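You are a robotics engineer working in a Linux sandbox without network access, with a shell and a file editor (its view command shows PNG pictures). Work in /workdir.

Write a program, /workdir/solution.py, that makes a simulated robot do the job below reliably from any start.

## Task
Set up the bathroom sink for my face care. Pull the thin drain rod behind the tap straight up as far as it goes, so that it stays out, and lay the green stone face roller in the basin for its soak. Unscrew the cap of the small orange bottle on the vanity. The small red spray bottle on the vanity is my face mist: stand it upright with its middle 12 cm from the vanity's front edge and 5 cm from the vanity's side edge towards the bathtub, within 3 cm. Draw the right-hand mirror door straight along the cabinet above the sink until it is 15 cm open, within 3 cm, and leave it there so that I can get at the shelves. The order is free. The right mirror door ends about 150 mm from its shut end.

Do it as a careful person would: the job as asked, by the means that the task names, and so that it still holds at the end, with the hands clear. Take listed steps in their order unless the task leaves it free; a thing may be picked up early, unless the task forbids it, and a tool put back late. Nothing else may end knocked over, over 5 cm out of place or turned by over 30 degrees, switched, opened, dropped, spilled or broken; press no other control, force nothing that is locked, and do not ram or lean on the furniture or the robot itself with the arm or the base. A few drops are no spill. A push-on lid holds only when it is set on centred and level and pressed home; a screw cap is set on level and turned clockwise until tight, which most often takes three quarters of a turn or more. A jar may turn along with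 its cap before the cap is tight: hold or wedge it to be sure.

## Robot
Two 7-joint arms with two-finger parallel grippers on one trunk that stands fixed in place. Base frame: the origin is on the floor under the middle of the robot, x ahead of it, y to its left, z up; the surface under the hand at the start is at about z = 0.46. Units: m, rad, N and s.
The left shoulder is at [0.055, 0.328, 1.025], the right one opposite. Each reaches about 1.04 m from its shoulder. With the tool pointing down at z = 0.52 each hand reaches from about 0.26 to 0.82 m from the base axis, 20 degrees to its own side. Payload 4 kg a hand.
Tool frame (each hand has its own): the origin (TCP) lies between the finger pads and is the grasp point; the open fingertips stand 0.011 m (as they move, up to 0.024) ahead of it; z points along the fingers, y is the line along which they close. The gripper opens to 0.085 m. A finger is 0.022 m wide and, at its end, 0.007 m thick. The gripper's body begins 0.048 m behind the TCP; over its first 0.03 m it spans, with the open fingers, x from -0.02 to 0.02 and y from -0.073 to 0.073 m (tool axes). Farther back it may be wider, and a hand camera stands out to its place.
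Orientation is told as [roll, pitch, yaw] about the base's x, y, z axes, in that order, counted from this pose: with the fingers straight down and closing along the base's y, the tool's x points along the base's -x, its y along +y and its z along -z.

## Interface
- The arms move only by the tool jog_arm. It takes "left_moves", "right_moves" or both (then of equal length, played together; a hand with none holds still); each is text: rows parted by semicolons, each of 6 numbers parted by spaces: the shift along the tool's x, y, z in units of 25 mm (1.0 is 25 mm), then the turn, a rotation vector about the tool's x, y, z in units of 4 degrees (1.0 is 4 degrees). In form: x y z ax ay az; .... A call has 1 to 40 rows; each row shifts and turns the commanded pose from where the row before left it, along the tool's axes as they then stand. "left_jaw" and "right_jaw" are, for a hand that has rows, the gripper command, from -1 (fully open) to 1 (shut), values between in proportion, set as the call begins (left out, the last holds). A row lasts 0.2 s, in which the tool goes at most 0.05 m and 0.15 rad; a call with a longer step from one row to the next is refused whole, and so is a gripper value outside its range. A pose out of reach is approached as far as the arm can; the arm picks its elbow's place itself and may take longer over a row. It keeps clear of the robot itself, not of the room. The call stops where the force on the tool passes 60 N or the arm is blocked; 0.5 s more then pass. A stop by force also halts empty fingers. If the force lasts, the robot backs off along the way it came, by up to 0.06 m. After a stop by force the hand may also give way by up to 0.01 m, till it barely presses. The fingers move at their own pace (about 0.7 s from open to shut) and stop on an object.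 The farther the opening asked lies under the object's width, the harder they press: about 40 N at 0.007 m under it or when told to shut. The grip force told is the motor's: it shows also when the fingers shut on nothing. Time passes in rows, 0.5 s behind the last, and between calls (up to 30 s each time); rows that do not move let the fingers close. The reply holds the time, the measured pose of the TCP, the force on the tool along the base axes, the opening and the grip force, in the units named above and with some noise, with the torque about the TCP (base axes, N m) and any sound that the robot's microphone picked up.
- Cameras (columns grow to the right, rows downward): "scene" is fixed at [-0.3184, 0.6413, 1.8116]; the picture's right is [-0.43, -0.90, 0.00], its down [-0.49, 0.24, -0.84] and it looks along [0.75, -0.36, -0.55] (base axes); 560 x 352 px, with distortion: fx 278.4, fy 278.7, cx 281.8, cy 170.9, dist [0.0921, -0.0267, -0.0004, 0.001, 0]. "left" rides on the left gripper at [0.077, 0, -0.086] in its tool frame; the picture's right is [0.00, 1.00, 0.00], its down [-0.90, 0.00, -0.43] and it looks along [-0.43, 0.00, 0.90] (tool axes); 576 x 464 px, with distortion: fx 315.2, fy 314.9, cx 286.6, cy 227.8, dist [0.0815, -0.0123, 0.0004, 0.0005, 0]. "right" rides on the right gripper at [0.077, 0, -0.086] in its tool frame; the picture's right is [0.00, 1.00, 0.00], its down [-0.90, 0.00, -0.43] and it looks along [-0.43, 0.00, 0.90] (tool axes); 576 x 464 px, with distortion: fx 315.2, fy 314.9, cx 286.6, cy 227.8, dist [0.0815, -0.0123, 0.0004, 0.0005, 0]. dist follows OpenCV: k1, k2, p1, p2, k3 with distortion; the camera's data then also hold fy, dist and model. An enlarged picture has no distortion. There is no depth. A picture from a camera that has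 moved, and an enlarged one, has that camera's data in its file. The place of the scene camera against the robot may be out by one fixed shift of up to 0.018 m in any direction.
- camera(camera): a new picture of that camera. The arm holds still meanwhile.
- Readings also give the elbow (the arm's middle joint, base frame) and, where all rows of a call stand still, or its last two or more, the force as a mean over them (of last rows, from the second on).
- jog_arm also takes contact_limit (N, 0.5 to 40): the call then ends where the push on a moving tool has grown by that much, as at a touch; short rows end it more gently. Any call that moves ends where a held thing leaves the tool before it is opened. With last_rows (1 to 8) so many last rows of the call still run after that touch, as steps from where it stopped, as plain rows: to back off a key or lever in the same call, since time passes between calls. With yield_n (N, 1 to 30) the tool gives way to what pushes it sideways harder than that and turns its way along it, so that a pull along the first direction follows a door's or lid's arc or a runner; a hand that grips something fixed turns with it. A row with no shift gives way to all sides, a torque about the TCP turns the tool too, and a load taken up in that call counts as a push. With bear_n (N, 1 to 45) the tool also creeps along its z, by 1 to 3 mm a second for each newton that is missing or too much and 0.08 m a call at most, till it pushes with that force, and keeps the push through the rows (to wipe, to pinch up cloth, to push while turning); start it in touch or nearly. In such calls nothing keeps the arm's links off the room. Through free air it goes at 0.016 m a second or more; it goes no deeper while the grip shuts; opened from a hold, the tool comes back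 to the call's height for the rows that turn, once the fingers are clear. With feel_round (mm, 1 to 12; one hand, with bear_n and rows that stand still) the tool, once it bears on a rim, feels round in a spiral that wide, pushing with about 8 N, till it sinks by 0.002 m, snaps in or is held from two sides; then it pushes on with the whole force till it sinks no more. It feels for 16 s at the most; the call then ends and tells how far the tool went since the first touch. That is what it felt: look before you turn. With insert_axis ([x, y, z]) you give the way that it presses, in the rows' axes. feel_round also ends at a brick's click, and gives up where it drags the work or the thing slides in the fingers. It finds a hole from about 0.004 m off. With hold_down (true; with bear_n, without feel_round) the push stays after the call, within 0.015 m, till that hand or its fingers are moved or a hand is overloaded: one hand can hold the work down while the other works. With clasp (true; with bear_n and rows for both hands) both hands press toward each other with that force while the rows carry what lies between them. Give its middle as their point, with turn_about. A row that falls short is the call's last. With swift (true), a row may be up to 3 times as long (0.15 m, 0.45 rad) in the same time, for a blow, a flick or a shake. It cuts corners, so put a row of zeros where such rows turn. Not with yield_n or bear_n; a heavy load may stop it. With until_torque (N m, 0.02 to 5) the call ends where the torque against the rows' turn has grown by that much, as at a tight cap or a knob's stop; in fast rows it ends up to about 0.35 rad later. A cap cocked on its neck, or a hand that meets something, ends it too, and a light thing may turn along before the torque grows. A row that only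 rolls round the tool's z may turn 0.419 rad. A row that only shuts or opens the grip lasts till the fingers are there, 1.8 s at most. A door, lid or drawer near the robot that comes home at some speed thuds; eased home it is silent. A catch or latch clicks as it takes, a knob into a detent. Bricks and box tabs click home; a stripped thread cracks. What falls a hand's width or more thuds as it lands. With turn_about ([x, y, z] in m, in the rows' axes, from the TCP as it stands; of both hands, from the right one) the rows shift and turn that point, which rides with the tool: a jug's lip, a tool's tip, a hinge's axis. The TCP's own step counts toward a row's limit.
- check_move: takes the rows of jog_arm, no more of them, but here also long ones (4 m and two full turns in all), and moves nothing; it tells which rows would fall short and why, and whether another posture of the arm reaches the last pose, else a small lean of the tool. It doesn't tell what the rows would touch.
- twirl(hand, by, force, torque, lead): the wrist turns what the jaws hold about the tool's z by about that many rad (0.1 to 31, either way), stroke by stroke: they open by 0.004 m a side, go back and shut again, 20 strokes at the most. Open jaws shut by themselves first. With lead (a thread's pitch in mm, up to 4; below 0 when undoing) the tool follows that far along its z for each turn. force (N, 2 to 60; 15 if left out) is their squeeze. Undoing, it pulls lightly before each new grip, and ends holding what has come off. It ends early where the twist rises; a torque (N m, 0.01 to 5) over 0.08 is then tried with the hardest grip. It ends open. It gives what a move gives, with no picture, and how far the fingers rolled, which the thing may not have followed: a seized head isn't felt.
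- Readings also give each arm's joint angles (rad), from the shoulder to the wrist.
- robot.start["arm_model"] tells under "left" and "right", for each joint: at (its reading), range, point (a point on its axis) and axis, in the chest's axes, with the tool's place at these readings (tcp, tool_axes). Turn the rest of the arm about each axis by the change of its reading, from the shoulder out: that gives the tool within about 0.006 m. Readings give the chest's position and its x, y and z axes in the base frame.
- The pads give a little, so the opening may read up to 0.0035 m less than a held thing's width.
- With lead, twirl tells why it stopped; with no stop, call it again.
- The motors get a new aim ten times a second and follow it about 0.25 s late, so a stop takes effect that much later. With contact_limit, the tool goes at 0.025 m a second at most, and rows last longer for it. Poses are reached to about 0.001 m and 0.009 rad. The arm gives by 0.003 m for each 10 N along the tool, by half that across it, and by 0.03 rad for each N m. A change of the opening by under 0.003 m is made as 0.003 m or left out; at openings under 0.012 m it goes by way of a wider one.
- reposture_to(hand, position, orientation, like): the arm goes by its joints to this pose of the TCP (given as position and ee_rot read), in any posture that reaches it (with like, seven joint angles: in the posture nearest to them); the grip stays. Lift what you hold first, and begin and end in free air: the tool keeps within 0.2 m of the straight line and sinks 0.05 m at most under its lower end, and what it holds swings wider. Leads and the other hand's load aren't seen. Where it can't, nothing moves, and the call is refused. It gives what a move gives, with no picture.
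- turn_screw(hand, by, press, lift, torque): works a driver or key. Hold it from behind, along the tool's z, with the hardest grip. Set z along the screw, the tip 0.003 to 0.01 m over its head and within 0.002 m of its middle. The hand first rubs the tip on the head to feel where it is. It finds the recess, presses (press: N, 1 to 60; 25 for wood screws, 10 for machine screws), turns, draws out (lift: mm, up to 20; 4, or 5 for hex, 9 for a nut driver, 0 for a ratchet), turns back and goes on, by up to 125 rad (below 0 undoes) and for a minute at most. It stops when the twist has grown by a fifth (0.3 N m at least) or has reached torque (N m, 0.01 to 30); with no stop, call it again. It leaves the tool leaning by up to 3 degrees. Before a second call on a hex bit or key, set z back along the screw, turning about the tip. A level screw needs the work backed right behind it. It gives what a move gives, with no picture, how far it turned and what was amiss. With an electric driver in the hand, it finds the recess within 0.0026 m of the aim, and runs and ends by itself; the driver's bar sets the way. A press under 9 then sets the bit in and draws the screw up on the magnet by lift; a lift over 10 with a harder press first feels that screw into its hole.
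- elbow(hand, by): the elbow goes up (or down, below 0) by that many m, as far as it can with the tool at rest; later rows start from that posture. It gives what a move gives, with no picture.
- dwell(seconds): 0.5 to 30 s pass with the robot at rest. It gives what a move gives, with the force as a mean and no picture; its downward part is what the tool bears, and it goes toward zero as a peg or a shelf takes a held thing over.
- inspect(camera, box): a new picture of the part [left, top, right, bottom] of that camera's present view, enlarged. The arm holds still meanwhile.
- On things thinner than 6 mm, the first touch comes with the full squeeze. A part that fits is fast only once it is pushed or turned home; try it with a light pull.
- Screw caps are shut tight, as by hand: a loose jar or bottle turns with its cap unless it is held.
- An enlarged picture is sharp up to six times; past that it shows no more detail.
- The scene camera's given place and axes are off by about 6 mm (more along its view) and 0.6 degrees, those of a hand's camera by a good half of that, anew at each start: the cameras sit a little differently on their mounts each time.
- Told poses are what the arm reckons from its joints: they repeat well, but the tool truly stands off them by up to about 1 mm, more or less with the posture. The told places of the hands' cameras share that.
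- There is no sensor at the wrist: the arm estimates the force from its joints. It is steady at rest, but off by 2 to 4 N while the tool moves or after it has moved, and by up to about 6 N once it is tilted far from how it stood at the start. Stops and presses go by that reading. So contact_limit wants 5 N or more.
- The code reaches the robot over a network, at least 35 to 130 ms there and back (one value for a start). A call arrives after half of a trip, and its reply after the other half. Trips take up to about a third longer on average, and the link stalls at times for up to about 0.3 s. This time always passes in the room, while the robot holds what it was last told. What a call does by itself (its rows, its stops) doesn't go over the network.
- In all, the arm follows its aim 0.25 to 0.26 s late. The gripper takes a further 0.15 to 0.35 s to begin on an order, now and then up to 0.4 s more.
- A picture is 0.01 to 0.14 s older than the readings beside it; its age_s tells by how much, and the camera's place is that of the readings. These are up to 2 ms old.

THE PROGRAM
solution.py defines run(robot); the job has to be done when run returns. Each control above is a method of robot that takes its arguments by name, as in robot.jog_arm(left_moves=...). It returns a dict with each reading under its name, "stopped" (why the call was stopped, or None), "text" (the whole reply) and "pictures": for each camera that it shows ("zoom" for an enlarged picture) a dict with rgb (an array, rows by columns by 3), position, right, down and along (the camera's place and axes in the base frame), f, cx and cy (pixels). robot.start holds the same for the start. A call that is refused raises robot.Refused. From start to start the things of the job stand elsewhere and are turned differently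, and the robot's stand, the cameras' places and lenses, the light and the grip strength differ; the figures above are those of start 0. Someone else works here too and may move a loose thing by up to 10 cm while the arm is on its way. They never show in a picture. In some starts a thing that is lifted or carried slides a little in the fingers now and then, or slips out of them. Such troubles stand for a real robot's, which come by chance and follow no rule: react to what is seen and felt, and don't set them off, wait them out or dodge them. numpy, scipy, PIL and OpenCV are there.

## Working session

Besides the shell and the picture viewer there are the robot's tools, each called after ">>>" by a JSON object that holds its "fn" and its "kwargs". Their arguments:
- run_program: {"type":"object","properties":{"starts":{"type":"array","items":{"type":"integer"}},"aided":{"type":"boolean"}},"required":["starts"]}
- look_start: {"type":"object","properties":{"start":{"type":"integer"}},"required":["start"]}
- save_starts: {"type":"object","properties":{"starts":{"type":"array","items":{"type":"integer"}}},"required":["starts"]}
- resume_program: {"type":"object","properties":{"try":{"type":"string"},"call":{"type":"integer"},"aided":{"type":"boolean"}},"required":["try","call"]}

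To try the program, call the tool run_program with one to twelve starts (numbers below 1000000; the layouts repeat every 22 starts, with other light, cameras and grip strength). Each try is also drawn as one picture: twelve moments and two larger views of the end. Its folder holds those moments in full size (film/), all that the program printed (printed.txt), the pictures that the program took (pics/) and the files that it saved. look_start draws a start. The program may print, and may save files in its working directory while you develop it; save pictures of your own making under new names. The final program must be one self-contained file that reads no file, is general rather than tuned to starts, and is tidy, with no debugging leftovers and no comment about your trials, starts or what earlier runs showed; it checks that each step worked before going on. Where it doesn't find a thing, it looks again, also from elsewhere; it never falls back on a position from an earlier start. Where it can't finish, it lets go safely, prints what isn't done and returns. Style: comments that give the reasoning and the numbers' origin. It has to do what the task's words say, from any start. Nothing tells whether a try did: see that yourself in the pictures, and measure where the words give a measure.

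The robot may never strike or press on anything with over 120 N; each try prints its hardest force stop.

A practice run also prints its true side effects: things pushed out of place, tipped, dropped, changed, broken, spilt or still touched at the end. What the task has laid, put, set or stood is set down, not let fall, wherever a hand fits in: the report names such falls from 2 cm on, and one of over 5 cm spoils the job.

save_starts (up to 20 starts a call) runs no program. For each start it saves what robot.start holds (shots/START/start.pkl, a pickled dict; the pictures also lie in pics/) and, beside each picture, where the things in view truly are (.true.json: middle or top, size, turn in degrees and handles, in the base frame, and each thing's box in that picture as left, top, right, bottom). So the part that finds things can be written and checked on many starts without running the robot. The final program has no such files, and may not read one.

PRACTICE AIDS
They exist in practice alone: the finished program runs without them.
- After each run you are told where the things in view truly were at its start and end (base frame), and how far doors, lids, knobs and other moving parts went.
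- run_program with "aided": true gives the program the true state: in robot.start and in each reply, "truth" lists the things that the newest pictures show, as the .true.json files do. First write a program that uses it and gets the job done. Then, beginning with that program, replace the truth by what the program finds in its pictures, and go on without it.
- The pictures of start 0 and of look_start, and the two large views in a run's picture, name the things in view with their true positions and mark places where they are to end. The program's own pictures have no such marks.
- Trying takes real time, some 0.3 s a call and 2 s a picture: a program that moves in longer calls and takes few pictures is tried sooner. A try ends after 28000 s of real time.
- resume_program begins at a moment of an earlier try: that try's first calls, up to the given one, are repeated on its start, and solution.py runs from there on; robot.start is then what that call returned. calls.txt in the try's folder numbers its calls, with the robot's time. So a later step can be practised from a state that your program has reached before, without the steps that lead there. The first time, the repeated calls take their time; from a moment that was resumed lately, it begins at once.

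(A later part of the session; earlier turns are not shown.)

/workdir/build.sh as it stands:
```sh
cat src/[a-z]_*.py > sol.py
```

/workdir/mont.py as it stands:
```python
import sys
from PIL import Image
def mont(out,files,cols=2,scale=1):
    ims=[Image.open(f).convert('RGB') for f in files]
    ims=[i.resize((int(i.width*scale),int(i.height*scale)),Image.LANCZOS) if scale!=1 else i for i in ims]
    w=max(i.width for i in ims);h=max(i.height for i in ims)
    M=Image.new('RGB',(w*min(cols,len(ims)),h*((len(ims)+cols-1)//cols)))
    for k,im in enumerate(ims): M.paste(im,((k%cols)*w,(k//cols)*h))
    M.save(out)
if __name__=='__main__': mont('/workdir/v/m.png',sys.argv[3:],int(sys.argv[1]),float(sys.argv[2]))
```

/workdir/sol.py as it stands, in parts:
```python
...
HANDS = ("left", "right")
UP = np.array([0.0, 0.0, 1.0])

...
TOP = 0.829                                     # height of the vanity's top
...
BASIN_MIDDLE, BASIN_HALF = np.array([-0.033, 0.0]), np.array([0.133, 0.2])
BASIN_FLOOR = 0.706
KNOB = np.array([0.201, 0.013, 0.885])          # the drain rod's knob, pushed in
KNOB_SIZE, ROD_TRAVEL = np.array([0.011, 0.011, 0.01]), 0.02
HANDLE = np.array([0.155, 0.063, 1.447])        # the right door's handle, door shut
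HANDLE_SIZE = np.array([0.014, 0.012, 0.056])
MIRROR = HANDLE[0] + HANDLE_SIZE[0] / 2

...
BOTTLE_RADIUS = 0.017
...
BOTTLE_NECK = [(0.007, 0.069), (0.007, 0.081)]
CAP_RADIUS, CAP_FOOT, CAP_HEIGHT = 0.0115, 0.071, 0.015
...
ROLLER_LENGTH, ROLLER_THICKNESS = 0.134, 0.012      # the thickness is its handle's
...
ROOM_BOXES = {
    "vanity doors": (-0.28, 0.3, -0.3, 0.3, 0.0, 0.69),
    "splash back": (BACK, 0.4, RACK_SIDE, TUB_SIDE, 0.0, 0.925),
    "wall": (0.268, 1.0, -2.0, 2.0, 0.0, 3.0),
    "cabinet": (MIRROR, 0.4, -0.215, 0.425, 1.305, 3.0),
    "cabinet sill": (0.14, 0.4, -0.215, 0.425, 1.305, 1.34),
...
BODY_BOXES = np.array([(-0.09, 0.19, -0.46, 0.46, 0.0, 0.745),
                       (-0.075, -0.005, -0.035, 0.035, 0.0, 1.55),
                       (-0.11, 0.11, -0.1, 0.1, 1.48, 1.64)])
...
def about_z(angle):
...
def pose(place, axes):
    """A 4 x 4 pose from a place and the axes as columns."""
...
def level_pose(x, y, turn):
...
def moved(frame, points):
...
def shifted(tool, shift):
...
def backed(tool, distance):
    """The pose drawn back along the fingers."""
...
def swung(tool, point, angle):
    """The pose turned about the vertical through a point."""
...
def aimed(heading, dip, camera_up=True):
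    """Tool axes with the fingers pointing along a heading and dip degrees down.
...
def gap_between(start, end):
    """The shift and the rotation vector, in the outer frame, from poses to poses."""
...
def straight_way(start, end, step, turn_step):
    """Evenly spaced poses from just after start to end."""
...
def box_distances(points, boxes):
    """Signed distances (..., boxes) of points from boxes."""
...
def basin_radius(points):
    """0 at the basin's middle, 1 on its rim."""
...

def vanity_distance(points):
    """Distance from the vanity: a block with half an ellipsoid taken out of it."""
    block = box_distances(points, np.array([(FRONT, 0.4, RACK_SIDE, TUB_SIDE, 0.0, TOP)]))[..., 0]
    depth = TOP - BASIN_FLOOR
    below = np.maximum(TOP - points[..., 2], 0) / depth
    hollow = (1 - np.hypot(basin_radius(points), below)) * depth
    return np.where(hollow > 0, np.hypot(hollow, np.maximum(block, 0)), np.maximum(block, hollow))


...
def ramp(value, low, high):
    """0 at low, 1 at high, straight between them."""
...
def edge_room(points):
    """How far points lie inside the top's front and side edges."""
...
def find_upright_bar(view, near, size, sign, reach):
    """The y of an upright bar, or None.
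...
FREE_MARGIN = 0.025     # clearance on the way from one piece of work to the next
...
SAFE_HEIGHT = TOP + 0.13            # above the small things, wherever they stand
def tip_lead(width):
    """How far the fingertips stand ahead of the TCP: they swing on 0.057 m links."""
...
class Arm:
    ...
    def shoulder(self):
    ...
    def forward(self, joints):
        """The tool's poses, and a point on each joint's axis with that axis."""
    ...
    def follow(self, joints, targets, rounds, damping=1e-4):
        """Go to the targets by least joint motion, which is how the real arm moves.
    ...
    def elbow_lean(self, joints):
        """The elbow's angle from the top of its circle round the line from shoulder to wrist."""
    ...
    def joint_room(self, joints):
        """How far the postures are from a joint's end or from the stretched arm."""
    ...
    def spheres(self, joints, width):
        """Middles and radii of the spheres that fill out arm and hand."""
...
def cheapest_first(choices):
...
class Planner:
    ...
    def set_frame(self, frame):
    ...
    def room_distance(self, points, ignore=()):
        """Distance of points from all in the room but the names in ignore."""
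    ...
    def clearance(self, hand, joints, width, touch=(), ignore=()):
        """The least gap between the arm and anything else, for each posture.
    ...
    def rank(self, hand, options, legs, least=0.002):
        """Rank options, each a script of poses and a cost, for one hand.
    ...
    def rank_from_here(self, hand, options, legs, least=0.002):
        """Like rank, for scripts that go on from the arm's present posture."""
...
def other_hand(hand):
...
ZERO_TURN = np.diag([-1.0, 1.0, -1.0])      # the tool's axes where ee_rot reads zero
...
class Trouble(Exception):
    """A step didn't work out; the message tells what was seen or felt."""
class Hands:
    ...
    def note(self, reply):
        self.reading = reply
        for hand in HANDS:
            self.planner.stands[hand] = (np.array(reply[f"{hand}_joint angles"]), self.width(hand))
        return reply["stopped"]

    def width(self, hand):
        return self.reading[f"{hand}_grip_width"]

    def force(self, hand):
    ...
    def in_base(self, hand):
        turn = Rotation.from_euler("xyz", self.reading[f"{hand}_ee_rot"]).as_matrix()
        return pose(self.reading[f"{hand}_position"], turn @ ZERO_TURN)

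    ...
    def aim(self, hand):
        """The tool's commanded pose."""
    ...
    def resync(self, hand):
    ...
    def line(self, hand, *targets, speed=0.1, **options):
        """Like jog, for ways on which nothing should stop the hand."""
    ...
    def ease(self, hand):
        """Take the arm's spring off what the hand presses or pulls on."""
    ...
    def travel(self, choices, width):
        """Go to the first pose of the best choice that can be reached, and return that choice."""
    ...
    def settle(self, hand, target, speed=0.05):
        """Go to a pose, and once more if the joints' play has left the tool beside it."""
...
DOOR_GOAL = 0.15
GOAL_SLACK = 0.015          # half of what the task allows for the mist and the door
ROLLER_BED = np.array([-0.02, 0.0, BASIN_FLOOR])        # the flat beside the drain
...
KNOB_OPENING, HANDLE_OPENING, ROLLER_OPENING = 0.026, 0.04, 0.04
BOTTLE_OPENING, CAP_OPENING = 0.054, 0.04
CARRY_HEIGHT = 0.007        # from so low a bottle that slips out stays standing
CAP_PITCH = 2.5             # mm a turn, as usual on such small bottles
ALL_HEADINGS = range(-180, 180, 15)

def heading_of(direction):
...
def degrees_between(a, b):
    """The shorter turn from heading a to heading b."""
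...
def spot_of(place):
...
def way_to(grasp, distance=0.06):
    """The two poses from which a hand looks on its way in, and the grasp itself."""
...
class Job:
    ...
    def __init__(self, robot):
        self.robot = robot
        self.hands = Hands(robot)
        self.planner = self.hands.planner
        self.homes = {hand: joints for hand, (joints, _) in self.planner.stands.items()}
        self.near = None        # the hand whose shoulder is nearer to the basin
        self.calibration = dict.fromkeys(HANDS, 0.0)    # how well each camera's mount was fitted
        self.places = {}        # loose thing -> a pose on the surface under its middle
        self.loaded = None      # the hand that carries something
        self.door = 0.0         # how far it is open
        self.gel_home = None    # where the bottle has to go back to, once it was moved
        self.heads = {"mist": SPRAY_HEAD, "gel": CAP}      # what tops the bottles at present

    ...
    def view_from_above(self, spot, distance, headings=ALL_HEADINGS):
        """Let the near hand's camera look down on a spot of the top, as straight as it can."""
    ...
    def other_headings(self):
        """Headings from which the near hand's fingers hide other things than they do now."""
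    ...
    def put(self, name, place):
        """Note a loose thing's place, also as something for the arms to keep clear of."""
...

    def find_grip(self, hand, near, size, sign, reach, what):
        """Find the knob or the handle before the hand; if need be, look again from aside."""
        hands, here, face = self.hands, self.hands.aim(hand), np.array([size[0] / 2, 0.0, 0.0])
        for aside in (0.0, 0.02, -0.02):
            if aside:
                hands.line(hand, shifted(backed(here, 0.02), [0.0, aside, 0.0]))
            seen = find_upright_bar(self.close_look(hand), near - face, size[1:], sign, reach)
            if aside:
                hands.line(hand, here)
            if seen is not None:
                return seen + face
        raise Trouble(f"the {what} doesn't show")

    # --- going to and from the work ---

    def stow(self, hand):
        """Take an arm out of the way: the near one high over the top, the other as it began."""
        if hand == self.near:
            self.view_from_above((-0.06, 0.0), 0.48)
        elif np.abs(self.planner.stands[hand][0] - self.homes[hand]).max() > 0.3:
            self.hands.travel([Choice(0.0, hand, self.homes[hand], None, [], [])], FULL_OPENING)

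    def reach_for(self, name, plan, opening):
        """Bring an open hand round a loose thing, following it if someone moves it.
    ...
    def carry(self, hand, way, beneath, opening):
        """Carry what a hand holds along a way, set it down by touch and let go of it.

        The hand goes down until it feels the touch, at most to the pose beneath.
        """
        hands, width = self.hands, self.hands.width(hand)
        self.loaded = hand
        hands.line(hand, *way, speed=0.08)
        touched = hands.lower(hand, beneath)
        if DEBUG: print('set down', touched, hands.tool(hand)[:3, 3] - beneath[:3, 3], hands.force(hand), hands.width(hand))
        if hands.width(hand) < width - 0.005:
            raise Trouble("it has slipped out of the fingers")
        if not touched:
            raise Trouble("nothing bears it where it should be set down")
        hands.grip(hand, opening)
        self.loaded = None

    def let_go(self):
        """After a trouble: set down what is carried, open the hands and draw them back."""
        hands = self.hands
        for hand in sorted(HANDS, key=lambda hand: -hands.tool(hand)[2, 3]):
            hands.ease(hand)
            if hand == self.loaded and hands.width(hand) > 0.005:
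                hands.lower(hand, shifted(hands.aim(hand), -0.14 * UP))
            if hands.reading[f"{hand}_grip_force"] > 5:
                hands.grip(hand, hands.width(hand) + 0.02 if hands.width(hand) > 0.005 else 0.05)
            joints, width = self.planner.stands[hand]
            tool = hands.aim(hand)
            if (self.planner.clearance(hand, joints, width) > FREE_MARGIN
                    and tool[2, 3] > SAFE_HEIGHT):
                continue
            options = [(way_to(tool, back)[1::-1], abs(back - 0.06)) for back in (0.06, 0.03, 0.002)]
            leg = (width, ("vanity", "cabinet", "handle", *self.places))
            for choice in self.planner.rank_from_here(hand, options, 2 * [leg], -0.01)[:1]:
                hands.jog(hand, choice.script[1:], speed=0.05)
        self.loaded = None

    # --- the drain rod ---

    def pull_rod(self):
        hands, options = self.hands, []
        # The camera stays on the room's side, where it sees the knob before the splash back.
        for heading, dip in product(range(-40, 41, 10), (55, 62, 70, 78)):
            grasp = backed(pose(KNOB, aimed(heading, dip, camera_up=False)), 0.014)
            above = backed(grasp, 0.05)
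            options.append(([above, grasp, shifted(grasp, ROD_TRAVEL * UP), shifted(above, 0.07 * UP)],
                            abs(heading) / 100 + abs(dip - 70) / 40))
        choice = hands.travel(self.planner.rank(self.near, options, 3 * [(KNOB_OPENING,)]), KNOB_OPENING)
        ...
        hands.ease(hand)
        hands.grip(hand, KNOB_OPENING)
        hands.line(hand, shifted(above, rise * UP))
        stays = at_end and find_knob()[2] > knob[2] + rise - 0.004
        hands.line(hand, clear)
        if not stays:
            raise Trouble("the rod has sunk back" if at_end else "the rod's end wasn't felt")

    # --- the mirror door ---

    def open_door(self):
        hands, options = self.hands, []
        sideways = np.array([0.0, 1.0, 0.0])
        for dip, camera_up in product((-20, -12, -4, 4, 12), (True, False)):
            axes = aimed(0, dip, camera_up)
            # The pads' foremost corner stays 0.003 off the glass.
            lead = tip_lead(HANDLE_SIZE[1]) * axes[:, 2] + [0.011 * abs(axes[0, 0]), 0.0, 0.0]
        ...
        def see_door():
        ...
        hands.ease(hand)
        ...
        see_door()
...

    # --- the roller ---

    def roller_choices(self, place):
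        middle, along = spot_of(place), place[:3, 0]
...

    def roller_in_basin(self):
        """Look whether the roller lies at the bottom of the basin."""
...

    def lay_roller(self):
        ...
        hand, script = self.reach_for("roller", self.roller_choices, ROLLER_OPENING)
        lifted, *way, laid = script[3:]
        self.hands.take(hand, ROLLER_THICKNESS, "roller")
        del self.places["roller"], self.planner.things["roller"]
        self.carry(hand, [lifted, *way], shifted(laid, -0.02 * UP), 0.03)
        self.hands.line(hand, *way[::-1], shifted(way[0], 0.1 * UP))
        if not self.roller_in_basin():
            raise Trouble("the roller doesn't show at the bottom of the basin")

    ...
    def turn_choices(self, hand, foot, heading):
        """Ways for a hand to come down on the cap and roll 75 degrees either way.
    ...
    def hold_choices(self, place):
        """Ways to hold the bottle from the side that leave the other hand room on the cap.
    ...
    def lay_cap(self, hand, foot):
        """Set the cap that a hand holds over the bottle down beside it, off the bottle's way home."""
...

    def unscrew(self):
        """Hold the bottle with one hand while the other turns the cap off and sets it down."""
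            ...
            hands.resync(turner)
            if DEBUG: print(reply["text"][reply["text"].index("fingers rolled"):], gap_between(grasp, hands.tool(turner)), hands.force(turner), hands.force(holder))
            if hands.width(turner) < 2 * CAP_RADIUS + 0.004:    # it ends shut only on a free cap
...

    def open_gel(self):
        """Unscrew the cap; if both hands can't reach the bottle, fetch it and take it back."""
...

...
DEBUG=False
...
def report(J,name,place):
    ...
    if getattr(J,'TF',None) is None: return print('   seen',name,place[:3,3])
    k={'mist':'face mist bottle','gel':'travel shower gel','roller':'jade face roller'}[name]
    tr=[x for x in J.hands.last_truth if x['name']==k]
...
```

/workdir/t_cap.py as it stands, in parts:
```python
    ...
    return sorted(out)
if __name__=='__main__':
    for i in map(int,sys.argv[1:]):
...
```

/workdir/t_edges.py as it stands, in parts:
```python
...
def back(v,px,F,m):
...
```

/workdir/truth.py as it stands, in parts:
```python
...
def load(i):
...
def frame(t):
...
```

```bash
cd /workdir && python - <<'EOF'
s=open('src/f_job.py').read()
def swap(start,end,new):
    global s
    a=s.index(start);b=s.index(end,a);s=s[:a]+new+s[b:]

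swap('    def find_grip(','    # --- going to and from','''    def find_bar(self, hand, near, size, sign, reach, what):
        """The y of the rod or the handle before the hand; if need be, look again from aside."""
        hands, here = self.hands, self.hands.aim(hand)
        for aside in (0.0, 0.02, -0.02):
            if aside:
                hands.line(hand, shifted(backed(here, 0.02), aside * SIDEWAYS))
            seen = find_upright_bar(self.close_look(hand), near, size, sign, reach)
            if aside:
                hands.line(hand, here)
            if seen is not None:
                return seen
        raise Trouble(f"the {what} doesn't show")

''')

swap('    def let_go(','    # --- the drain rod','''    def let_go(self):
        """After a trouble: set down what is carried, open the hands and draw them back."""
        hands = self.hands
        for hand in sorted(HANDS, key=lambda hand: -hands.tool(hand)[2, 3]):
            hands.ease(hand)
            if hand in self.loaded and hands.width(hand) > 0.005:
                hands.lower(hand, shifted(hands.aim(hand), -0.14 * UP))
            self.loaded.discard(hand)
            if hands.reading[f"{hand}_grip_force"] > 5:
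                hands.grip(hand, hands.width(hand) + 0.02 if hands.width(hand) > 0.005 else 0.05)
            joints, width = self.planner.stands[hand]
            tool = hands.aim(hand)
            if (self.planner.clearance(hand, joints, width) > FREE_MARGIN
                    and tool[2, 3] > SAFE_HEIGHT):
                continue
            options = [(way_to(tool, back)[1::-1], abs(back - 0.06)) for back in (0.06, 0.03, 0.002)]
            leg = (width, ("vanity", "cabinet", "handle", *self.places))
            for choice in self.planner.rank_from_here(hand, options, 2 * [leg], -0.01)[:1]:
                hands.jog(hand, choice.script[1:], speed=0.05)

''')
s=s.replace("        self.loaded = None      # the hand that carries something\n        self.door = 0.0         # how far it is open\n",
"        self.loaded = set()     # the hands that hold a loose thing\n        self.rod = 0.0          # how far it is out\n        self.door = 0.0         # how far it is open\n")
s=s.replace("        self.loaded = hand\n","        self.loaded.add(hand)\n")
s=s.replace("        hands.grip(hand, opening)\n        self.loaded = None\n","        hands.grip(hand, opening)\n        self.loaded.discard(hand)\n")

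swap('    def pull_rod(','    # --- the mirror door','''    def pull_to_end(self, hand):
        """Take the knob, lift it till it no longer follows, let go; returns how far it rose."""
        hands = self.hands
        hands.take(hand, KNOB_WIDTH, "knob")
        hands.ease(hand)
        start, rest = hands.tool(hand)[2, 3], hands.force(hand)[2]
        # A step of 0.003 adds some 4 N, so the end is felt long before the knob slips out.
        for _ in range(20):
            height = hands.tool(hand)[2, 3]
            stopped = hands.jog(hand, [shifted(hands.aim(hand), 0.003 * UP)], speed=0.015)
            rise, pull = hands.tool(hand)[2, 3] - start, rest - hands.force(hand)[2]
            at_end = (pull > 10 and start + rise - height < 0.0007
                      and self.rod + rise > ROD_TRAVEL - 0.006)
            if DEBUG: print(f'  ({rise:.4f} {pull:.1f})', end='')
            if at_end or stopped or rise > ROD_TRAVEL + 0.005:
                break
        self.rod = min(self.rod + rise, ROD_TRAVEL)
        hands.ease(hand)
        hands.grip(hand, KNOB_OPENING)
        if not at_end:
            raise Trouble("the rod's end wasn't felt")
        return rise

    def pull_rod(self):
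        hands, options = self.hands, []
        # The camera stays on the room's side, where it sees the rod before the splash back.
        # The pads are long enough to take the knob however far out it is.
        for heading, dip in product(range(-40, 41, 10), (55, 62, 70, 78)):
            grasp = backed(pose(KNOB, aimed(heading, dip, camera_up=False)), 0.014)
            above = backed(grasp, 0.05)
            options.append(([above, grasp, shifted(grasp, ROD_TRAVEL * UP), shifted(above, 0.07 * UP)],
                            abs(heading) / 100 + abs(dip - 70) / 40))
        choice = hands.travel(self.planner.rank(self.near, options, 3 * [(KNOB_OPENING,)]), KNOB_OPENING)
        hand, (above, grasp, _, clear) = choice.hand, choice.script
        # The shiny knob takes on the colours around it, but the rod shows as a dark line.
        y = self.find_bar(hand, KNOB - 0.018 * UP, (ROD_WIDTH, 0.012), -1, 0.012, "drain rod")
        hands.settle(hand, shifted(grasp, (y - KNOB[1]) * SIDEWAYS))
        self.pull_to_end(hand)
        sunk = self.pull_to_end(hand)       # a rod that has stayed out can't be lifted again
        hands.line(hand, shifted(above, ROD_TRAVEL * UP), clear)
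        if sunk > 0.003:
            raise Trouble("the rod sinks back")

''')

swap('    def open_door(','    # --- the roller','''    def see_door(self, hand):
        """Note how far the door is open, from the middle part of its pale handle."""
        near = HANDLE + [-HANDLE_DEPTH / 2, self.door, 0.0]
        self.door = self.find_bar(hand, near, (HANDLE_WIDTH, 0.036), 1, 0.02, "door's handle") - HANDLE[1]

    def open_door(self):
        hands, options, expected = self.hands, [], self.door
        for dip, camera_up in product((-20, -12, -4, 4, 12), (True, False)):
            axes = aimed(0, dip, camera_up)
            # The pads' foremost corner stays 0.003 off the glass.
            lead = tip_lead(HANDLE_WIDTH) * axes[:, 2] + [0.011 * abs(axes[0, 0]), 0.0, 0.0]
            shut = pose(np.r_[MIRROR - 0.003, HANDLE[1:]] - lead, axes)
            grasp, end = shifted(shut, expected * SIDEWAYS), shifted(shut, DOOR_GOAL * SIDEWAYS)
            options.append(([backed(grasp, 0.06), grasp, end, backed(end, 0.06)], abs(dip) / 40))
        legs = 3 * [(HANDLE_OPENING, ("cabinet", "handle"))]
        choice = hands.travel(self.planner.rank(self.near, options, legs), HANDLE_OPENING)
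        hand, (before, grasp, _, _) = choice.hand, choice.script
        self.see_door(hand)
        hands.settle(hand, shifted(grasp, (self.door - expected) * SIDEWAYS))
        hands.take(hand, HANDLE_WIDTH, "door's handle")
        # The arm lags by about 1 mm for each newton that the door takes; the readings show that.
        for _ in range(6):
            self.door = hands.tool(hand)[1, 3] - HANDLE[1]
            if DEBUG: print('  door', self.door, hands.force(hand), hands.width(hand))
            if abs(DOOR_GOAL - self.door) < 0.003 or hands.jog(
                    hand, [shifted(hands.aim(hand), (DOOR_GOAL - self.door) * SIDEWAYS)], speed=0.04):
                break
        hands.ease(hand)
        self.door = hands.tool(hand)[1, 3] - HANDLE[1]
        hands.grip(hand, HANDLE_OPENING)
        hands.line(hand, shifted(before, (self.door - expected) * SIDEWAYS))
        self.see_door(hand)
        if abs(DOOR_GOAL - self.door) > GOAL_SLACK:
            raise Trouble(f"the door stands {self.door * 1000:.0f} mm open")

''')

swap('    def roller_choices(','    def roller_in_basin(','''    def roller_ways(self, place):
        """Ways for the roller from its place to its bed, as poses under its middle, with costs.

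        It crosses the rim side-on and follows the wall down, so that it can't fall far
        if it slips out of the fingers.
        """
        middle, heading = spot_of(place), heading_of(place[:3, 0])
        outline = np.array(list(product(np.linspace(-0.5, 0.5, 5) * ROLLER_LENGTH, (-0.012, 0.012), (0.0,))))
        nearest, ways = heading_of((middle[:2] - BASIN_MIDDLE) / BASIN_HALF), []
        for offset, flip in product((0, -30, 30), (0, 180)):
            outward, along = (BASIN_HALF * aimed(nearest + offset + turn, 0)[:2, 2] for turn in (0, 90))
            rim = BASIN_MIDDLE + outward
            side_on = heading + degrees_between(heading, heading_of(along) + flip)
            lengthwise = side_on + (degrees_between(2 * side_on, 180)) / 2
            stops = np.vstack([np.linspace([*middle[:2], heading], [*rim, side_on], 3, endpoint=False),
                               np.linspace([*rim, side_on], [*ROLLER_BED[:2], lengthwise], 5)])
            way = [level_pose(x, y, np.radians(turn)) for x, y, turn in stops]
            way = [shifted(stop, (surface_height(moved(stop, outline)).max() + 0.012) * UP) for stop in way]
            room = self.planner.room_distance([moved(stop, outline) for stop in way], ("vanity", "roller"))
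            ways.append((way, abs(offset) / 100 + abs(side_on - heading) / 120
                         + 5 * ramp(room.min(), 0.015, 0.0)))
        return ways

    def roller_choices(self, place):
        middle, along = spot_of(place), place[:3, 0]
        balance = middle + 0.008 * along        # the stone head is the heavier end
        options, ways = [], self.roller_ways(place)
        for flip, dip, camera_up in product((0, 180), (90, 75, 60, 45), (True, False)):
            if dip == 90 and not camera_up:
                continue
            axes = aimed(heading_of(along) + flip, dip, camera_up)
            # The pads' lowest corner stays 0.0015 above the top.
            lead = tip_lead(ROLLER_THICKNESS) * axes[:, 2] - 0.011 * abs(axes[2, 0]) * UP
            grasp = pose(balance + 0.0015 * UP - lead + 0.004 * axes[:, 2] * [1, 1, 0], axes)
            for way, cost in ways:
                carried = np.array(way) @ np.linalg.inv(place) @ grasp
                options.append(([*way_to(grasp, 0.07), *carried, shifted(carried[-1], -0.018 * UP)],
                                cost + (90 - dip) / 40))
        legs = 2 * [(ROLLER_OPENING, ("roller", "vanity"))] + 9 * [(0.03, ("vanity",), ("roller",))]
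        return [choice for hand in HANDS for choice in self.planner.rank(hand, options, legs)]

''')
s=s.replace('''        lifted, *way, laid = script[3:]
''','''        *way, laid = script[3:]
''')
s=s.replace('''        self.carry(hand, [lifted, *way], shifted(laid, -0.02 * UP), 0.03)
        self.hands.line(hand, *way[::-1], shifted(way[0], 0.1 * UP))
''','''        self.carry(hand, way, shifted(laid, -0.02 * UP), 0.03)
        self.hands.line(hand, shifted(way[-1], 0.01 * UP), *way[-2:2:-1], shifted(way[3], 0.1 * UP))
''')

swap('    def unscrew(','    def open_gel(','''    def loosen_cap(self, hand, grasp, foot):
        """Break the cap's seal; grasp is the pose for a full grip on it.

        The seal takes some 0.45 N m, and a weak grip slips at half of that.  So the
        fingertips are shut on the rim of the cap's top, where they wedge, and press
        down while they turn, as one does with a tight cap.
        """
        hands, start = self.hands, swung(grasp, foot, np.radians(-30))
        # The rim catches the tips within 0.003 of height; above that they shut on nothing.
        for rise in np.arange(0.0095, -0.004, -0.0015):
            hands.settle(hand, shifted(start, rise * UP))
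            if hands.grip(hand, 0.0) > 1.5 * CAP_RADIUS:
                break
            hands.grip(hand, CAP_OPENING)
        else:
            raise Trouble("the fingers don't meet the cap")
        hands.ease(hand)
        if DEBUG: print('rim', round(rise, 4), hands.width(hand), hands.tool(hand)[:3, 3], hands.force(hand))
        pressed = shifted(hands.aim(hand), -0.016 * UP)     # the arm's give makes that some 45 N
        if not hands.jog(hand, [pressed], speed=0.02):
            if DEBUG: print('  pressed', hands.width(hand), hands.tool(hand)[:3, 3], hands.force(hand))
            hands.jog(hand, [swung(pressed, spot_of(pressed), np.radians(60))])     # the seal holds for 30
        if DEBUG: print('  turned', hands.width(hand), hands.tool(hand)[:3, 3], hands.force(hand), [hands.reading[h + '_torque'] for h in HANDS], [(x['yaw'], x['tilt']) for x in self.robot.camera(camera=other_hand(hand)).get('truth') or [] if 'gel' in x['name']])
        hands.ease(hand)
        hands.grip(hand, CAP_OPENING)

    def turn_cap_off(self, hand, grasp, foot):
        """Turn the cap until it is free and lift it clear of the neck."""
        hands = self.hands
        for _ in range(3):
            self.loosen_cap(hand, grasp, foot)
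            hands.settle(hand, grasp)
            hands.take(hand, 2 * CAP_RADIUS, "cap")
            hands.ease(hand)
            # The thread is some 1.3 turns long; the torque lets the hardest grip be tried.
            reply = self.robot.twirl(hand=hand, by=-4 * np.pi, force=40, torque=1.0)
            hands.note(reply)
            hands.resync(hand)
            if DEBUG: print(reply["text"][reply["text"].index("fingers rolled"):], gap_between(grasp, hands.tool(hand)), hands.width(hand), hands.force(hand), hands.force(other_hand(hand)))
            if hands.width(hand) < 2 * CAP_RADIUS + 0.004:    # twirl ends shut only on a free cap
                break
            hands.grip(hand, CAP_OPENING)
        else:
            raise Trouble("the cap doesn't come off")
        self.loaded.add(hand)
        if (hands.jog(hand, [shifted(hands.aim(hand), 0.02 * UP)], contact_limit=8)
                or abs(hands.width(hand) - 2 * CAP_RADIUS) > 0.004):
            raise Trouble("the cap doesn't come up with the fingers")
        self.heads["gel"] = BOTTLE_NECK

    def unscrew(self):
        """Hold the bottle with one hand while the other turns the cap off and sets it down."""
        hands = self.hands
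        holder, hold = self.reach_for("gel", self.hold_choices, BOTTLE_OPENING)
        hands.take(holder, 2 * BOTTLE_RADIUS, "gel bottle")
        self.loaded.add(holder)
        turner, planned = other_hand(holder), spot_of(self.places["gel"])
        turn = hands.travel(self.turn_choices(turner, planned, heading_of(hold[2][:3, 2])), CAP_OPENING)
        # The holding fingers have centred the bottle between them; how deep it stands in
        # them shows better from above.
        self.find("gel", [self.close_look(turner)])
        deeper = np.cross(hold[2][:3, 1], UP)
        foot = planned + deeper * np.clip((spot_of(self.places["gel"]) - planned) @ deeper / 2, -0.003, 0.003)
        self.turn_cap_off(turner, shifted(turn.script[1], foot - planned), foot)
        self.lay_cap(turner, foot)
        self.stow(turner)
        # The pull on the cap may have raised the bottle by a millimetre or two.
        hands.lower(holder, shifted(hold[2], -0.002 * UP))
        hands.grip(holder, BOTTLE_OPENING)
        self.loaded.discard(holder)
        hands.line(holder, hold[1], hold[0])

''')
s=s.replace("CAP_PITCH = 2.5             # mm a turn, as usual on such small bottles\n","")
open('src/f_job.py','w').write(s)

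s=open('src/a_head.py').read()
s=s.replace("UP = np.array([0.0, 0.0, 1.0])","SIDEWAYS, UP = np.array([0.0, 1.0, 0.0]), np.array([0.0, 0.0, 1.0])")
s=s.replace("KNOB_SIZE, ROD_TRAVEL = np.array([0.011, 0.011, 0.01]), 0.02","KNOB_WIDTH, ROD_WIDTH, ROD_TRAVEL = 0.011, 0.0025, 0.02")
s=s.replace("HANDLE_SIZE = np.array([0.014, 0.012, 0.056])\nMIRROR = HANDLE[0] + HANDLE_SIZE[0] / 2","HANDLE_WIDTH, HANDLE_DEPTH = 0.012, 0.014\nMIRROR = HANDLE[0] + HANDLE_DEPTH / 2")
open('src/a_head.py','w').write(s)
s=open('src/b_geo.py').read()
s=s.replace('''def vanity_distance(''','''def surface_height(points):
    """The height of the top, or of the basin's wall where that is least steep (at the front)."""
    return np.minimum(BASIN_FLOOR + (TOP - BASIN_FLOOR) * basin_radius(points) ** 2.5, TOP)


def vanity_distance(''')
open('src/b_geo.py','w').write(s)
EOF
sh build.sh
cat > t_sim.py <<'EOF'
"""kinematic dry run of the whole job: python t_sim.py [-m seed] layouts..."""
from sol import *
import sol,truth,sys,time,traceback
np.set_printoptions(precision=3,suppress=True,linewidth=200)
class R:
    class Refused(Exception): pass
    def twirl(s,**k): return dict(s.H.reading,stopped=None,text='fingers rolled')
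class H(Hands):
    def __init__(s,robot):
        super().__init__(robot);s.reading=dict(s.reading);robot.H=s;s.held={};s.worst=1;s.n=0
    def set(s,hand,q):
        T=s.planner.frame@s.planner.arms[hand].forward(q)[0][0]
        s.reading[f'{hand}_joint angles']=q;s.reading[f'{hand}_position']=T[:3,3]
        s.reading[f'{hand}_ee_rot']=Rotation.from_matrix(T[:3,:3]@ZERO_TURN).as_euler('xyz');s.note(s.reading)
        if hand in s.held:
            n,rel=s.held[hand];s.world[n]=s.tool(hand)@rel
    def jog(s,hand,targets,speed=0.1,**o):
        arm=s.planner.arms[hand];q=s.planner.stands[hand][0][None];last=s.aim(hand)
        for t in targets:
            for b in straight_way(last,t,0.01,0.1):
                q,ok=arm.follow(q,b[None],3);last=b
                if arm.joint_room(q)[0]<0 or not ok[0]: s.set(hand,q[0]);s.resync(hand);return 'limit'
        s.set(hand,q[0]);s.aims[hand]=s.planner.frame@last
    def lower(s,hand,t):
        a=s.aim(hand);s.jog(hand,[shifted(t,min(0.005,a[2,3]-t[2,3])*UP)]);return True
    def grip(s,hand,w):
        if w==0: w=0.022
        else:
            if hand in s.held:
                n,_=s.held.pop(hand);p=s.world[n];s.world[n]=pose(np.r_[p[:2,3],TOP],np.eye(3) if n!='roller' else p[:3,:3])
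        s.reading[f'{hand}_grip_width']=w;s.note(s.reading);return w
    def take(s,hand,th,what):
        s.reading[f'{hand}_grip_width']=th;s.note(s.reading);n=what.split()[0]
        if n in s.world: s.held[hand]=(n,np.linalg.inv(s.tool(hand))@s.world[n])
        s.log.append(f'{n}:{hand[0]}{heading_of(s.tool(hand)[:3,2]):.0f}/{np.degrees(np.arcsin(-s.tool(hand)[2,2].clip(-1,1))):.0f}')
    def reposture(s,hand,goal):
        s.n+=np.abs(goal-s.planner.stands[hand][0]).max();s.set(hand,goal);s.resync(hand);return True
    def look(s,hand): return None
class J(Job):
    def locate_vanity(s):
        s.planner.set_frame(s.F);s.near=min(HANDS,key=lambda h:np.hypot(*s.planner.arms[h].shoulder[:2]))
        for h in HANDS: s.hands.set(h,s.planner.stands[h][0]);s.hands.resync(h)
        headings=ALL_HEADINGS
        for spot,d in (((-0.08,-0.13),0.46),((-0.05,0.13),0.46),((-0.04,0.0),0.36)):
            s.view_from_above(spot,d,headings);headings=s.other_headings()
        for n in list(s.hands.world): s.find(n,None)
    def find(s,name,views,anywhere=False):
        s.put(name,s.hands.world[name]);return s.places[name]
    def close_look(s,hand): return None
    def find_bar(s,hand,near,*a): return near[1]
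    def roller_in_basin(s):
        s.stow(other_hand(s.near));s.view_from_above(ROLLER_BED,0.3);return basin_radius(s.hands.world['roller'][:3,3])<.5
    def pull_to_end(s,hand):
        s.hands.take(hand,.011,'knob');r=ROD_TRAVEL-s.rod;s.hands.line(hand,shifted(s.hands.aim(hand),r*UP));s.rod+=r;s.hands.grip(hand,KNOB_OPENING);return r
sol.Hands=H
def make(i,seed=None):
    t,s=truth.load(i);o,Rm,a=truth.frame(t);F=pose(o,Rm);r=R();r.start=s;s['stopped']=None
    j=J(r);j.F=F;Fi=np.linalg.inv(F);W=j.hands.world={};j.hands.log=[]
    for n,k in[('mist','face mist bottle'),('gel','travel shower gel'),('roller','jade face roller')]:
        W[n]=pose(np.r_[moved(Fi,t[k]['centre'])[:2],TOP],about_z(np.radians(t[k]['yaw'])-a) if n=='roller' else np.eye(3))
    if seed is not None:
        g=np.random.default_rng([i,seed]);j.planner.rng=g
        for n in W: j.put(n,W[n])
        for n in W:
            for _ in range(200):
                p=shifted(W[n],g.uniform(.03,.1)*aimed(g.uniform(0,360),0)[:,2]);pts=moved(p,[[x,0,0.01] for x in ((-.06,-.03,0,.03,.06) if n=='roller' else (0,))])
                if j.planner.room_distance(pts,('vanity',n)).min()>.03 and edge_room(p[:3,3])>.015 and basin_radius(p[:3,3])>1.1: W[n]=p;j.put(n,p);j.hands.log.append(f'{n}@{p[0,3]:.2f},{p[1,3]:.2f}');break
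        j.places.clear();j.planner.things.clear()
    return j
if __name__=='__main__':
    args=sys.argv[1:];seed=None
    if args[0]=='-m': seed=int(args[1]);args=args[2:]
    for i in map(int,args):
        j=make(i,seed);t0=time.time();bad=0
        for step in (j.locate_vanity,j.pull_rod,j.open_door,j.lay_roller,j.place_mist,j.open_gel):
            t1=time.time()
            for k in range(2):
                try: step();break
                except Trouble as e:
                    j.hands.log.append(f'!!{step.__name__}:{e}@'+'>'.join(f.name for f in traceback.extract_tb(e.__traceback__)[1:]));j.let_go()
            j.hands.log.append(f'({time.time()-t1:.0f}s)')
        print(i,' '.join(j.hands.log),'travel %.0f'%j.hands.n,flush=True)
EOF
(python t_sim.py 0 3 11 13 14 > v/a.txt 2>&1 &) ; timeout 550 python t_sim.py 1 6 5 4; cat v/a.txt
```

```text
1 (0s) knob:l-0/55 knob:l-0/55 (0s) door's:l-0/4 (1s) roller:l-90/75 (1s) mist:l-15/80 (3s) gel:l-90/50 !!open_gel:no clear way leads there@open_gel>unscrew>reach_for>travel !!open_gel:no clear way leads there@open_gel>unscrew>reach_for>travel (227s) travel 17
6 (1s) knob:l-0/62 knob:l-0/62 (1s) door's:l-0/-4 (1s) roller:l-43/90 (2s) mist:l-15/80 (4s) !!open_gel:no clear way leads there@open_gel>unscrew>reach_for>travel !!open_gel:no clear way leads there@open_gel>unscrew>reach_for>travel (253s) travel 16
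0 (1s) knob:l0/62 knob:l0/62 (1s) door's:l0/-4 (1s) roller:l-128/90 (3s) mist:l0/50 (3s) gel:r0/14 cap:l30/90 (11s) travel 22
3 (1s) knob:l-0/62 knob:l0/62 (2s) door's:l-0/4 (1s) roller:l83/90 (3s) mist:l0/65 (2s) gel:r0/14 cap:l36/90 (12s) travel 23
11 (0s) knob:l0/62 knob:l0/62 (1s) door's:l-0/4 (1s) roller:l1/90 (3s) mist:l0/50 (2s) gel:l-75/50 gel:r0/14 cap:l38/90 gel:l-105/50 (13s) travel 22
13 (1s) knob:l-0/62 knob:l0/62 (2s) door's:l-0/4 (1s) roller:l83/90 (3s) mist:l0/65 (2s) gel:l-120/14 cap:r-128/90 !!open_gel:there is no room to set the cap down@open_gel>unscrew>lay_cap (11s) travel 21
14 (1s) knob:r-0/62 knob:r-0/62 (1s) door's:r0/-4 (1s) roller:r62/90 (2s) mist:r-15/80 (3s) gel:r75/50 gel:l-60/14 cap:r-48/90 gel:r-120/50 (29s) travel 23
```

```bash
cd /workdir; cat > t_b.py <<'EOF'
from t_sim import *
j=make(int(sys.argv[1]));j.locate_vanity()
for h in HANDS: j.stow(h)
P=j.planner
print('shoulders',[P.arms[h].shoulder for h in HANDS],'homes',j.homes)
print('range',P.arms['right'].low,P.arms['right'].high)
for spot in [j.places['gel'][:3,3]]+[np.array([x,y,TOP]) for x,y in ((-0.14,-0.25),(-0.19,-0.25),(-0.2,-0.19),(-0.2,-0.13),(-0.205,-0.06),(-0.2,0.13))]:
    j.put('gel',pose(spot,np.eye(3)));P.things.pop('roller',None)
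    ch=cheapest_first(j.hold_choices(j.places['gel']));print(spot,len(ch))
    for c in ch[:5]:
        arm=P.arms[c.hand];print('   ',c.hand,'%.2f'%c.cost,'%.0f'%heading_of(c.script[0][:3,2]),c.first,'clear',P.clearance(c.hand,c.first,.085),P.clearance(c.hand,c.first,.054),'lean',arm.elbow_lean(c.first))
print('home clear',P.clearance('right',j.homes['right'],.085),P.arms['right'].elbow_lean(j.homes['right']))
EOF
python t_b.py 6
```

```text
shoulders [array([-0.471,  0.264,  1.025]), array([-0.931, -0.21 ,  1.025])] homes {'left': array([-1.105,  0.07 ,  0.148,  1.52 , -0.01 ,  1.553, -1.89 ]), 'right': array([ 2.039, -0.733,  1.047,  1.618,  0.651,  1.873,  2.236])}
range [-3.054 -2.199 -3.054  0.035 -3.054 -2.042 -3.054] [3.054 2.199 3.054 2.531 3.054 2.042 3.054]
[-0.09  -0.234  0.829] 4
    right 2.40 30 [ 0.763  1.051  0.685  1.409 -2.196  1.31   2.16 ] clear [0.076] [0.062] lean [0.567]
    right 2.41 -30 [ 1.455  1.03   0.703  1.483 -1.336 -0.464  0.455] clear [0.024] [0.024] lean [0.574]
    right 2.41 -15 [ 1.237  0.9    0.509  1.695 -0.425 -0.62  -0.133] clear [0.076] [0.062] lean [0.378]
    right 2.42 45 [ 0.181  1.173 -0.391  0.956 -1.19   0.982  2.004] clear [0.076] [0.062] lean [0.38]
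[-0.14  -0.25   0.829] 4
    right 2.38 30 [ 0.691  0.969  0.604  1.573 -2.126  1.357  2.295] clear [0.076] [0.062] lean [0.474]
    right 2.41 45 [ 0.074  1.102 -0.436  1.158 -1.206  0.974  2.128] clear [0.076] [0.062] lean [0.405]
    right 2.42 -30 [ 1.343  0.889  0.438  1.685 -1.1   -0.698  0.355] clear [0.055] [0.055] lean [0.321]
    right 2.43 15 [ 0.868  0.88   0.599  1.824 -2.442  1.164  2.438] clear [0.076] [0.062] lean [0.437]
[-0.19  -0.25   0.829] 4
    right 2.38 30 [ 0.797  0.987  0.827  1.749 -2.191  1.571  2.31 ] clear [0.076] [0.062] lean [0.65]
    right 2.41 15 [ 0.832  0.817  0.566  1.989 -2.431  1.244  2.549] clear [0.076] [0.062] lean [0.389]
    right 2.42 45 [ 0.061  1.001 -0.316  1.364 -1.354  1.05   2.287] clear [0.076] [0.062] lean [0.282]
    right 2.79 60 [ 0.277  1.175  0.174  0.875 -1.472  1.578  2.055] clear [0.076] [0.062] lean [0.136]
[-0.2   -0.19   0.829] 4
    right 2.37 30 [ 0.783  0.859  0.576  1.868 -2.176  1.376  2.48 ] clear [0.076] [0.062] lean [0.412]
    right 2.39 45 [ 0.476  0.917  0.276  1.542 -1.776  1.354  2.392] clear [0.076] [0.062] lean [0.203]
    right 2.40 -15 [ 1.341  0.761  0.386  2.041 -0.568 -0.871 -0.028] clear [0.048] [0.048] lean [0.248]
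    right 2.43 60 [ 0.214  1.089 -0.163  1.096 -1.262  1.329  2.141] clear [0.076] [0.062] lean [0.165]
[-0.2   -0.13   0.829] 4
    right 2.37 30 [ 1.092  0.944  0.865  1.939 -2.351  1.489  2.352] clear [0.076] [0.062] lean [0.653]
    right 2.37 45 [ 0.692  0.907  0.45   1.642 -1.935  1.405  2.409] clear [0.076] [0.062] lean [0.336]
    right 2.38 60 [ 0.329  1.029 -0.089  1.232 -1.389  1.282  2.223] clear [0.076] [0.062] lean [0.095]
    right 2.39 0 [ 1.393  0.781  0.573  2.115 -0.082 -0.946 -0.376] clear [0.034] [0.034] lean [0.378]
[-0.205 -0.06   0.829] 4
    right 2.37 45 [ 1.046  0.985  0.821  1.747 -2.182  1.573  2.314] clear [0.076] [0.062] lean [0.644]
    right 2.37 60 [ 0.282  1.015 -0.382  1.359 -1.301  1.017  2.272] clear [0.076] [0.062] lean [0.339]
    right 2.42 30 [ 1.23   0.9    0.806  1.994 -2.451  1.37   2.401] clear [0.076] [0.062] lean [0.589]
    right 2.65 75 [ 0.482  1.177  0.037  0.865 -1.358  1.524  2.044] clear [0.076] [0.062] lean [0.009]
[-0.2    0.13   0.829] 4
    right 2.44 45 [ 1.472  1.007  0.877  1.755 -2.452  1.314  2.22 ] clear [0.018] [0.018] lean [0.697]
    right 2.48 15 [ 1.428  0.795  0.118  1.847 -0.368 -0.824  0.097] clear [0.023] [0.023] lean [0.069]
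    right 2.51 60 [ 0.944  0.941  0.22   1.464 -1.917  1.145  2.351] clear [0.076] [0.062] lean [0.161]
    right 2.69 75 [ 0.839  1.109  0.193  1.038 -1.626  1.343  2.098] clear [0.076] [0.062] lean [0.152]
home clear [-0.035] [1.247]
```

```bash
cd /workdir && cat > t_b2.py <<'EOF'
from t_sim import *
for i in (1,5,6,4,14,0,20):
    j=make(i);j.locate_vanity();P=j.planner
    for h in HANDS:
        if h==j.near: continue
        arm=P.arms[h];q=j.homes[h];m,r=arm.spheres(q,.085);m=m[0]
        names=list(ROOM_BOXES);d=box_distances(m,np.array(list(ROOM_BOXES.values())))-r[:,None];k=np.unravel_index(d.argmin(),d.shape)
        b=box_distances(moved(P.frame,m),BODY_BOXES)-r[:,None];kb=np.unravel_index(b[1:].argmin(),b[1:].shape)
        T,pts,_=arm.forward(q)
        print(i,h,q,'lean',arm.elbow_lean(q),'clear',P.clearance(h,q,.085),'room',names[k[1]],k[0],'%.3f'%d[k],'body',kb[0]+1,kb[1],'%.3f'%b[1:][kb],'elbow',pts[0,3],'tcp',T[0,:3,3])
EOF
python t_b2.py; python mont.py 2 1.4 shots/6/pics/000_scene.png shots/1/pics/000_scene.png shots/6/pics/000_right.png shots/1/pics/000_right.png
```

```text
1 right [ 2.039 -0.733  1.045  1.62   0.653  1.874  2.238] lean [1.247] clear [-0.034] room towels 4 -0.014 body 8 2 0.300 elbow [-1.014 -0.274  1.341] tcp [-0.718 -0.233  1.129]
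5 right [ 2.04  -0.733  1.049  1.618  0.653  1.873  2.236] lean [1.246] clear [-0.034] room towels 4 -0.014 body 8 2 0.301 elbow [-1.014 -0.374  1.341] tcp [-0.718 -0.333  1.129]
6 right [ 2.039 -0.733  1.047  1.618  0.651  1.873  2.236] lean [1.247] clear [-0.035] room towels 4 -0.015 body 8 2 0.301 elbow [-1.015 -0.474  1.341] tcp [-0.718 -0.433  1.129]
4 left [ 1.902 -0.579  1.164  1.618  0.536  1.749  2.435] lean [0.961] clear [-0.046] room towels 4 -0.026 body 8 2 0.302 elbow [-1.026  0.45   1.38 ] tcp [-0.718  0.47   1.129]
14 left [ 1.902 -0.581  1.162  1.62   0.536  1.749  2.435] lean [0.965] clear [-0.047] room towels 4 -0.027 body 8 2 0.302 elbow [-1.027  0.651  1.38 ] tcp [-0.719  0.67   1.129]
0 right [-1.915 -0.384 -1.332  1.569 -0.375  1.662 -2.574] lean [0.666] clear [0.009] room rack 34 0.126 body 4 2 0.029 elbow [-0.44  -0.605  1.413] tcp [-0.172 -0.767  1.129]
20 right [-1.915 -0.386 -1.332  1.569 -0.377  1.662 -2.576] lean [0.669] clear [0.009] room rack 34 0.125 body 4 2 0.029 elbow [-0.439 -0.654  1.412] tcp [-0.171 -0.816  1.129]
```

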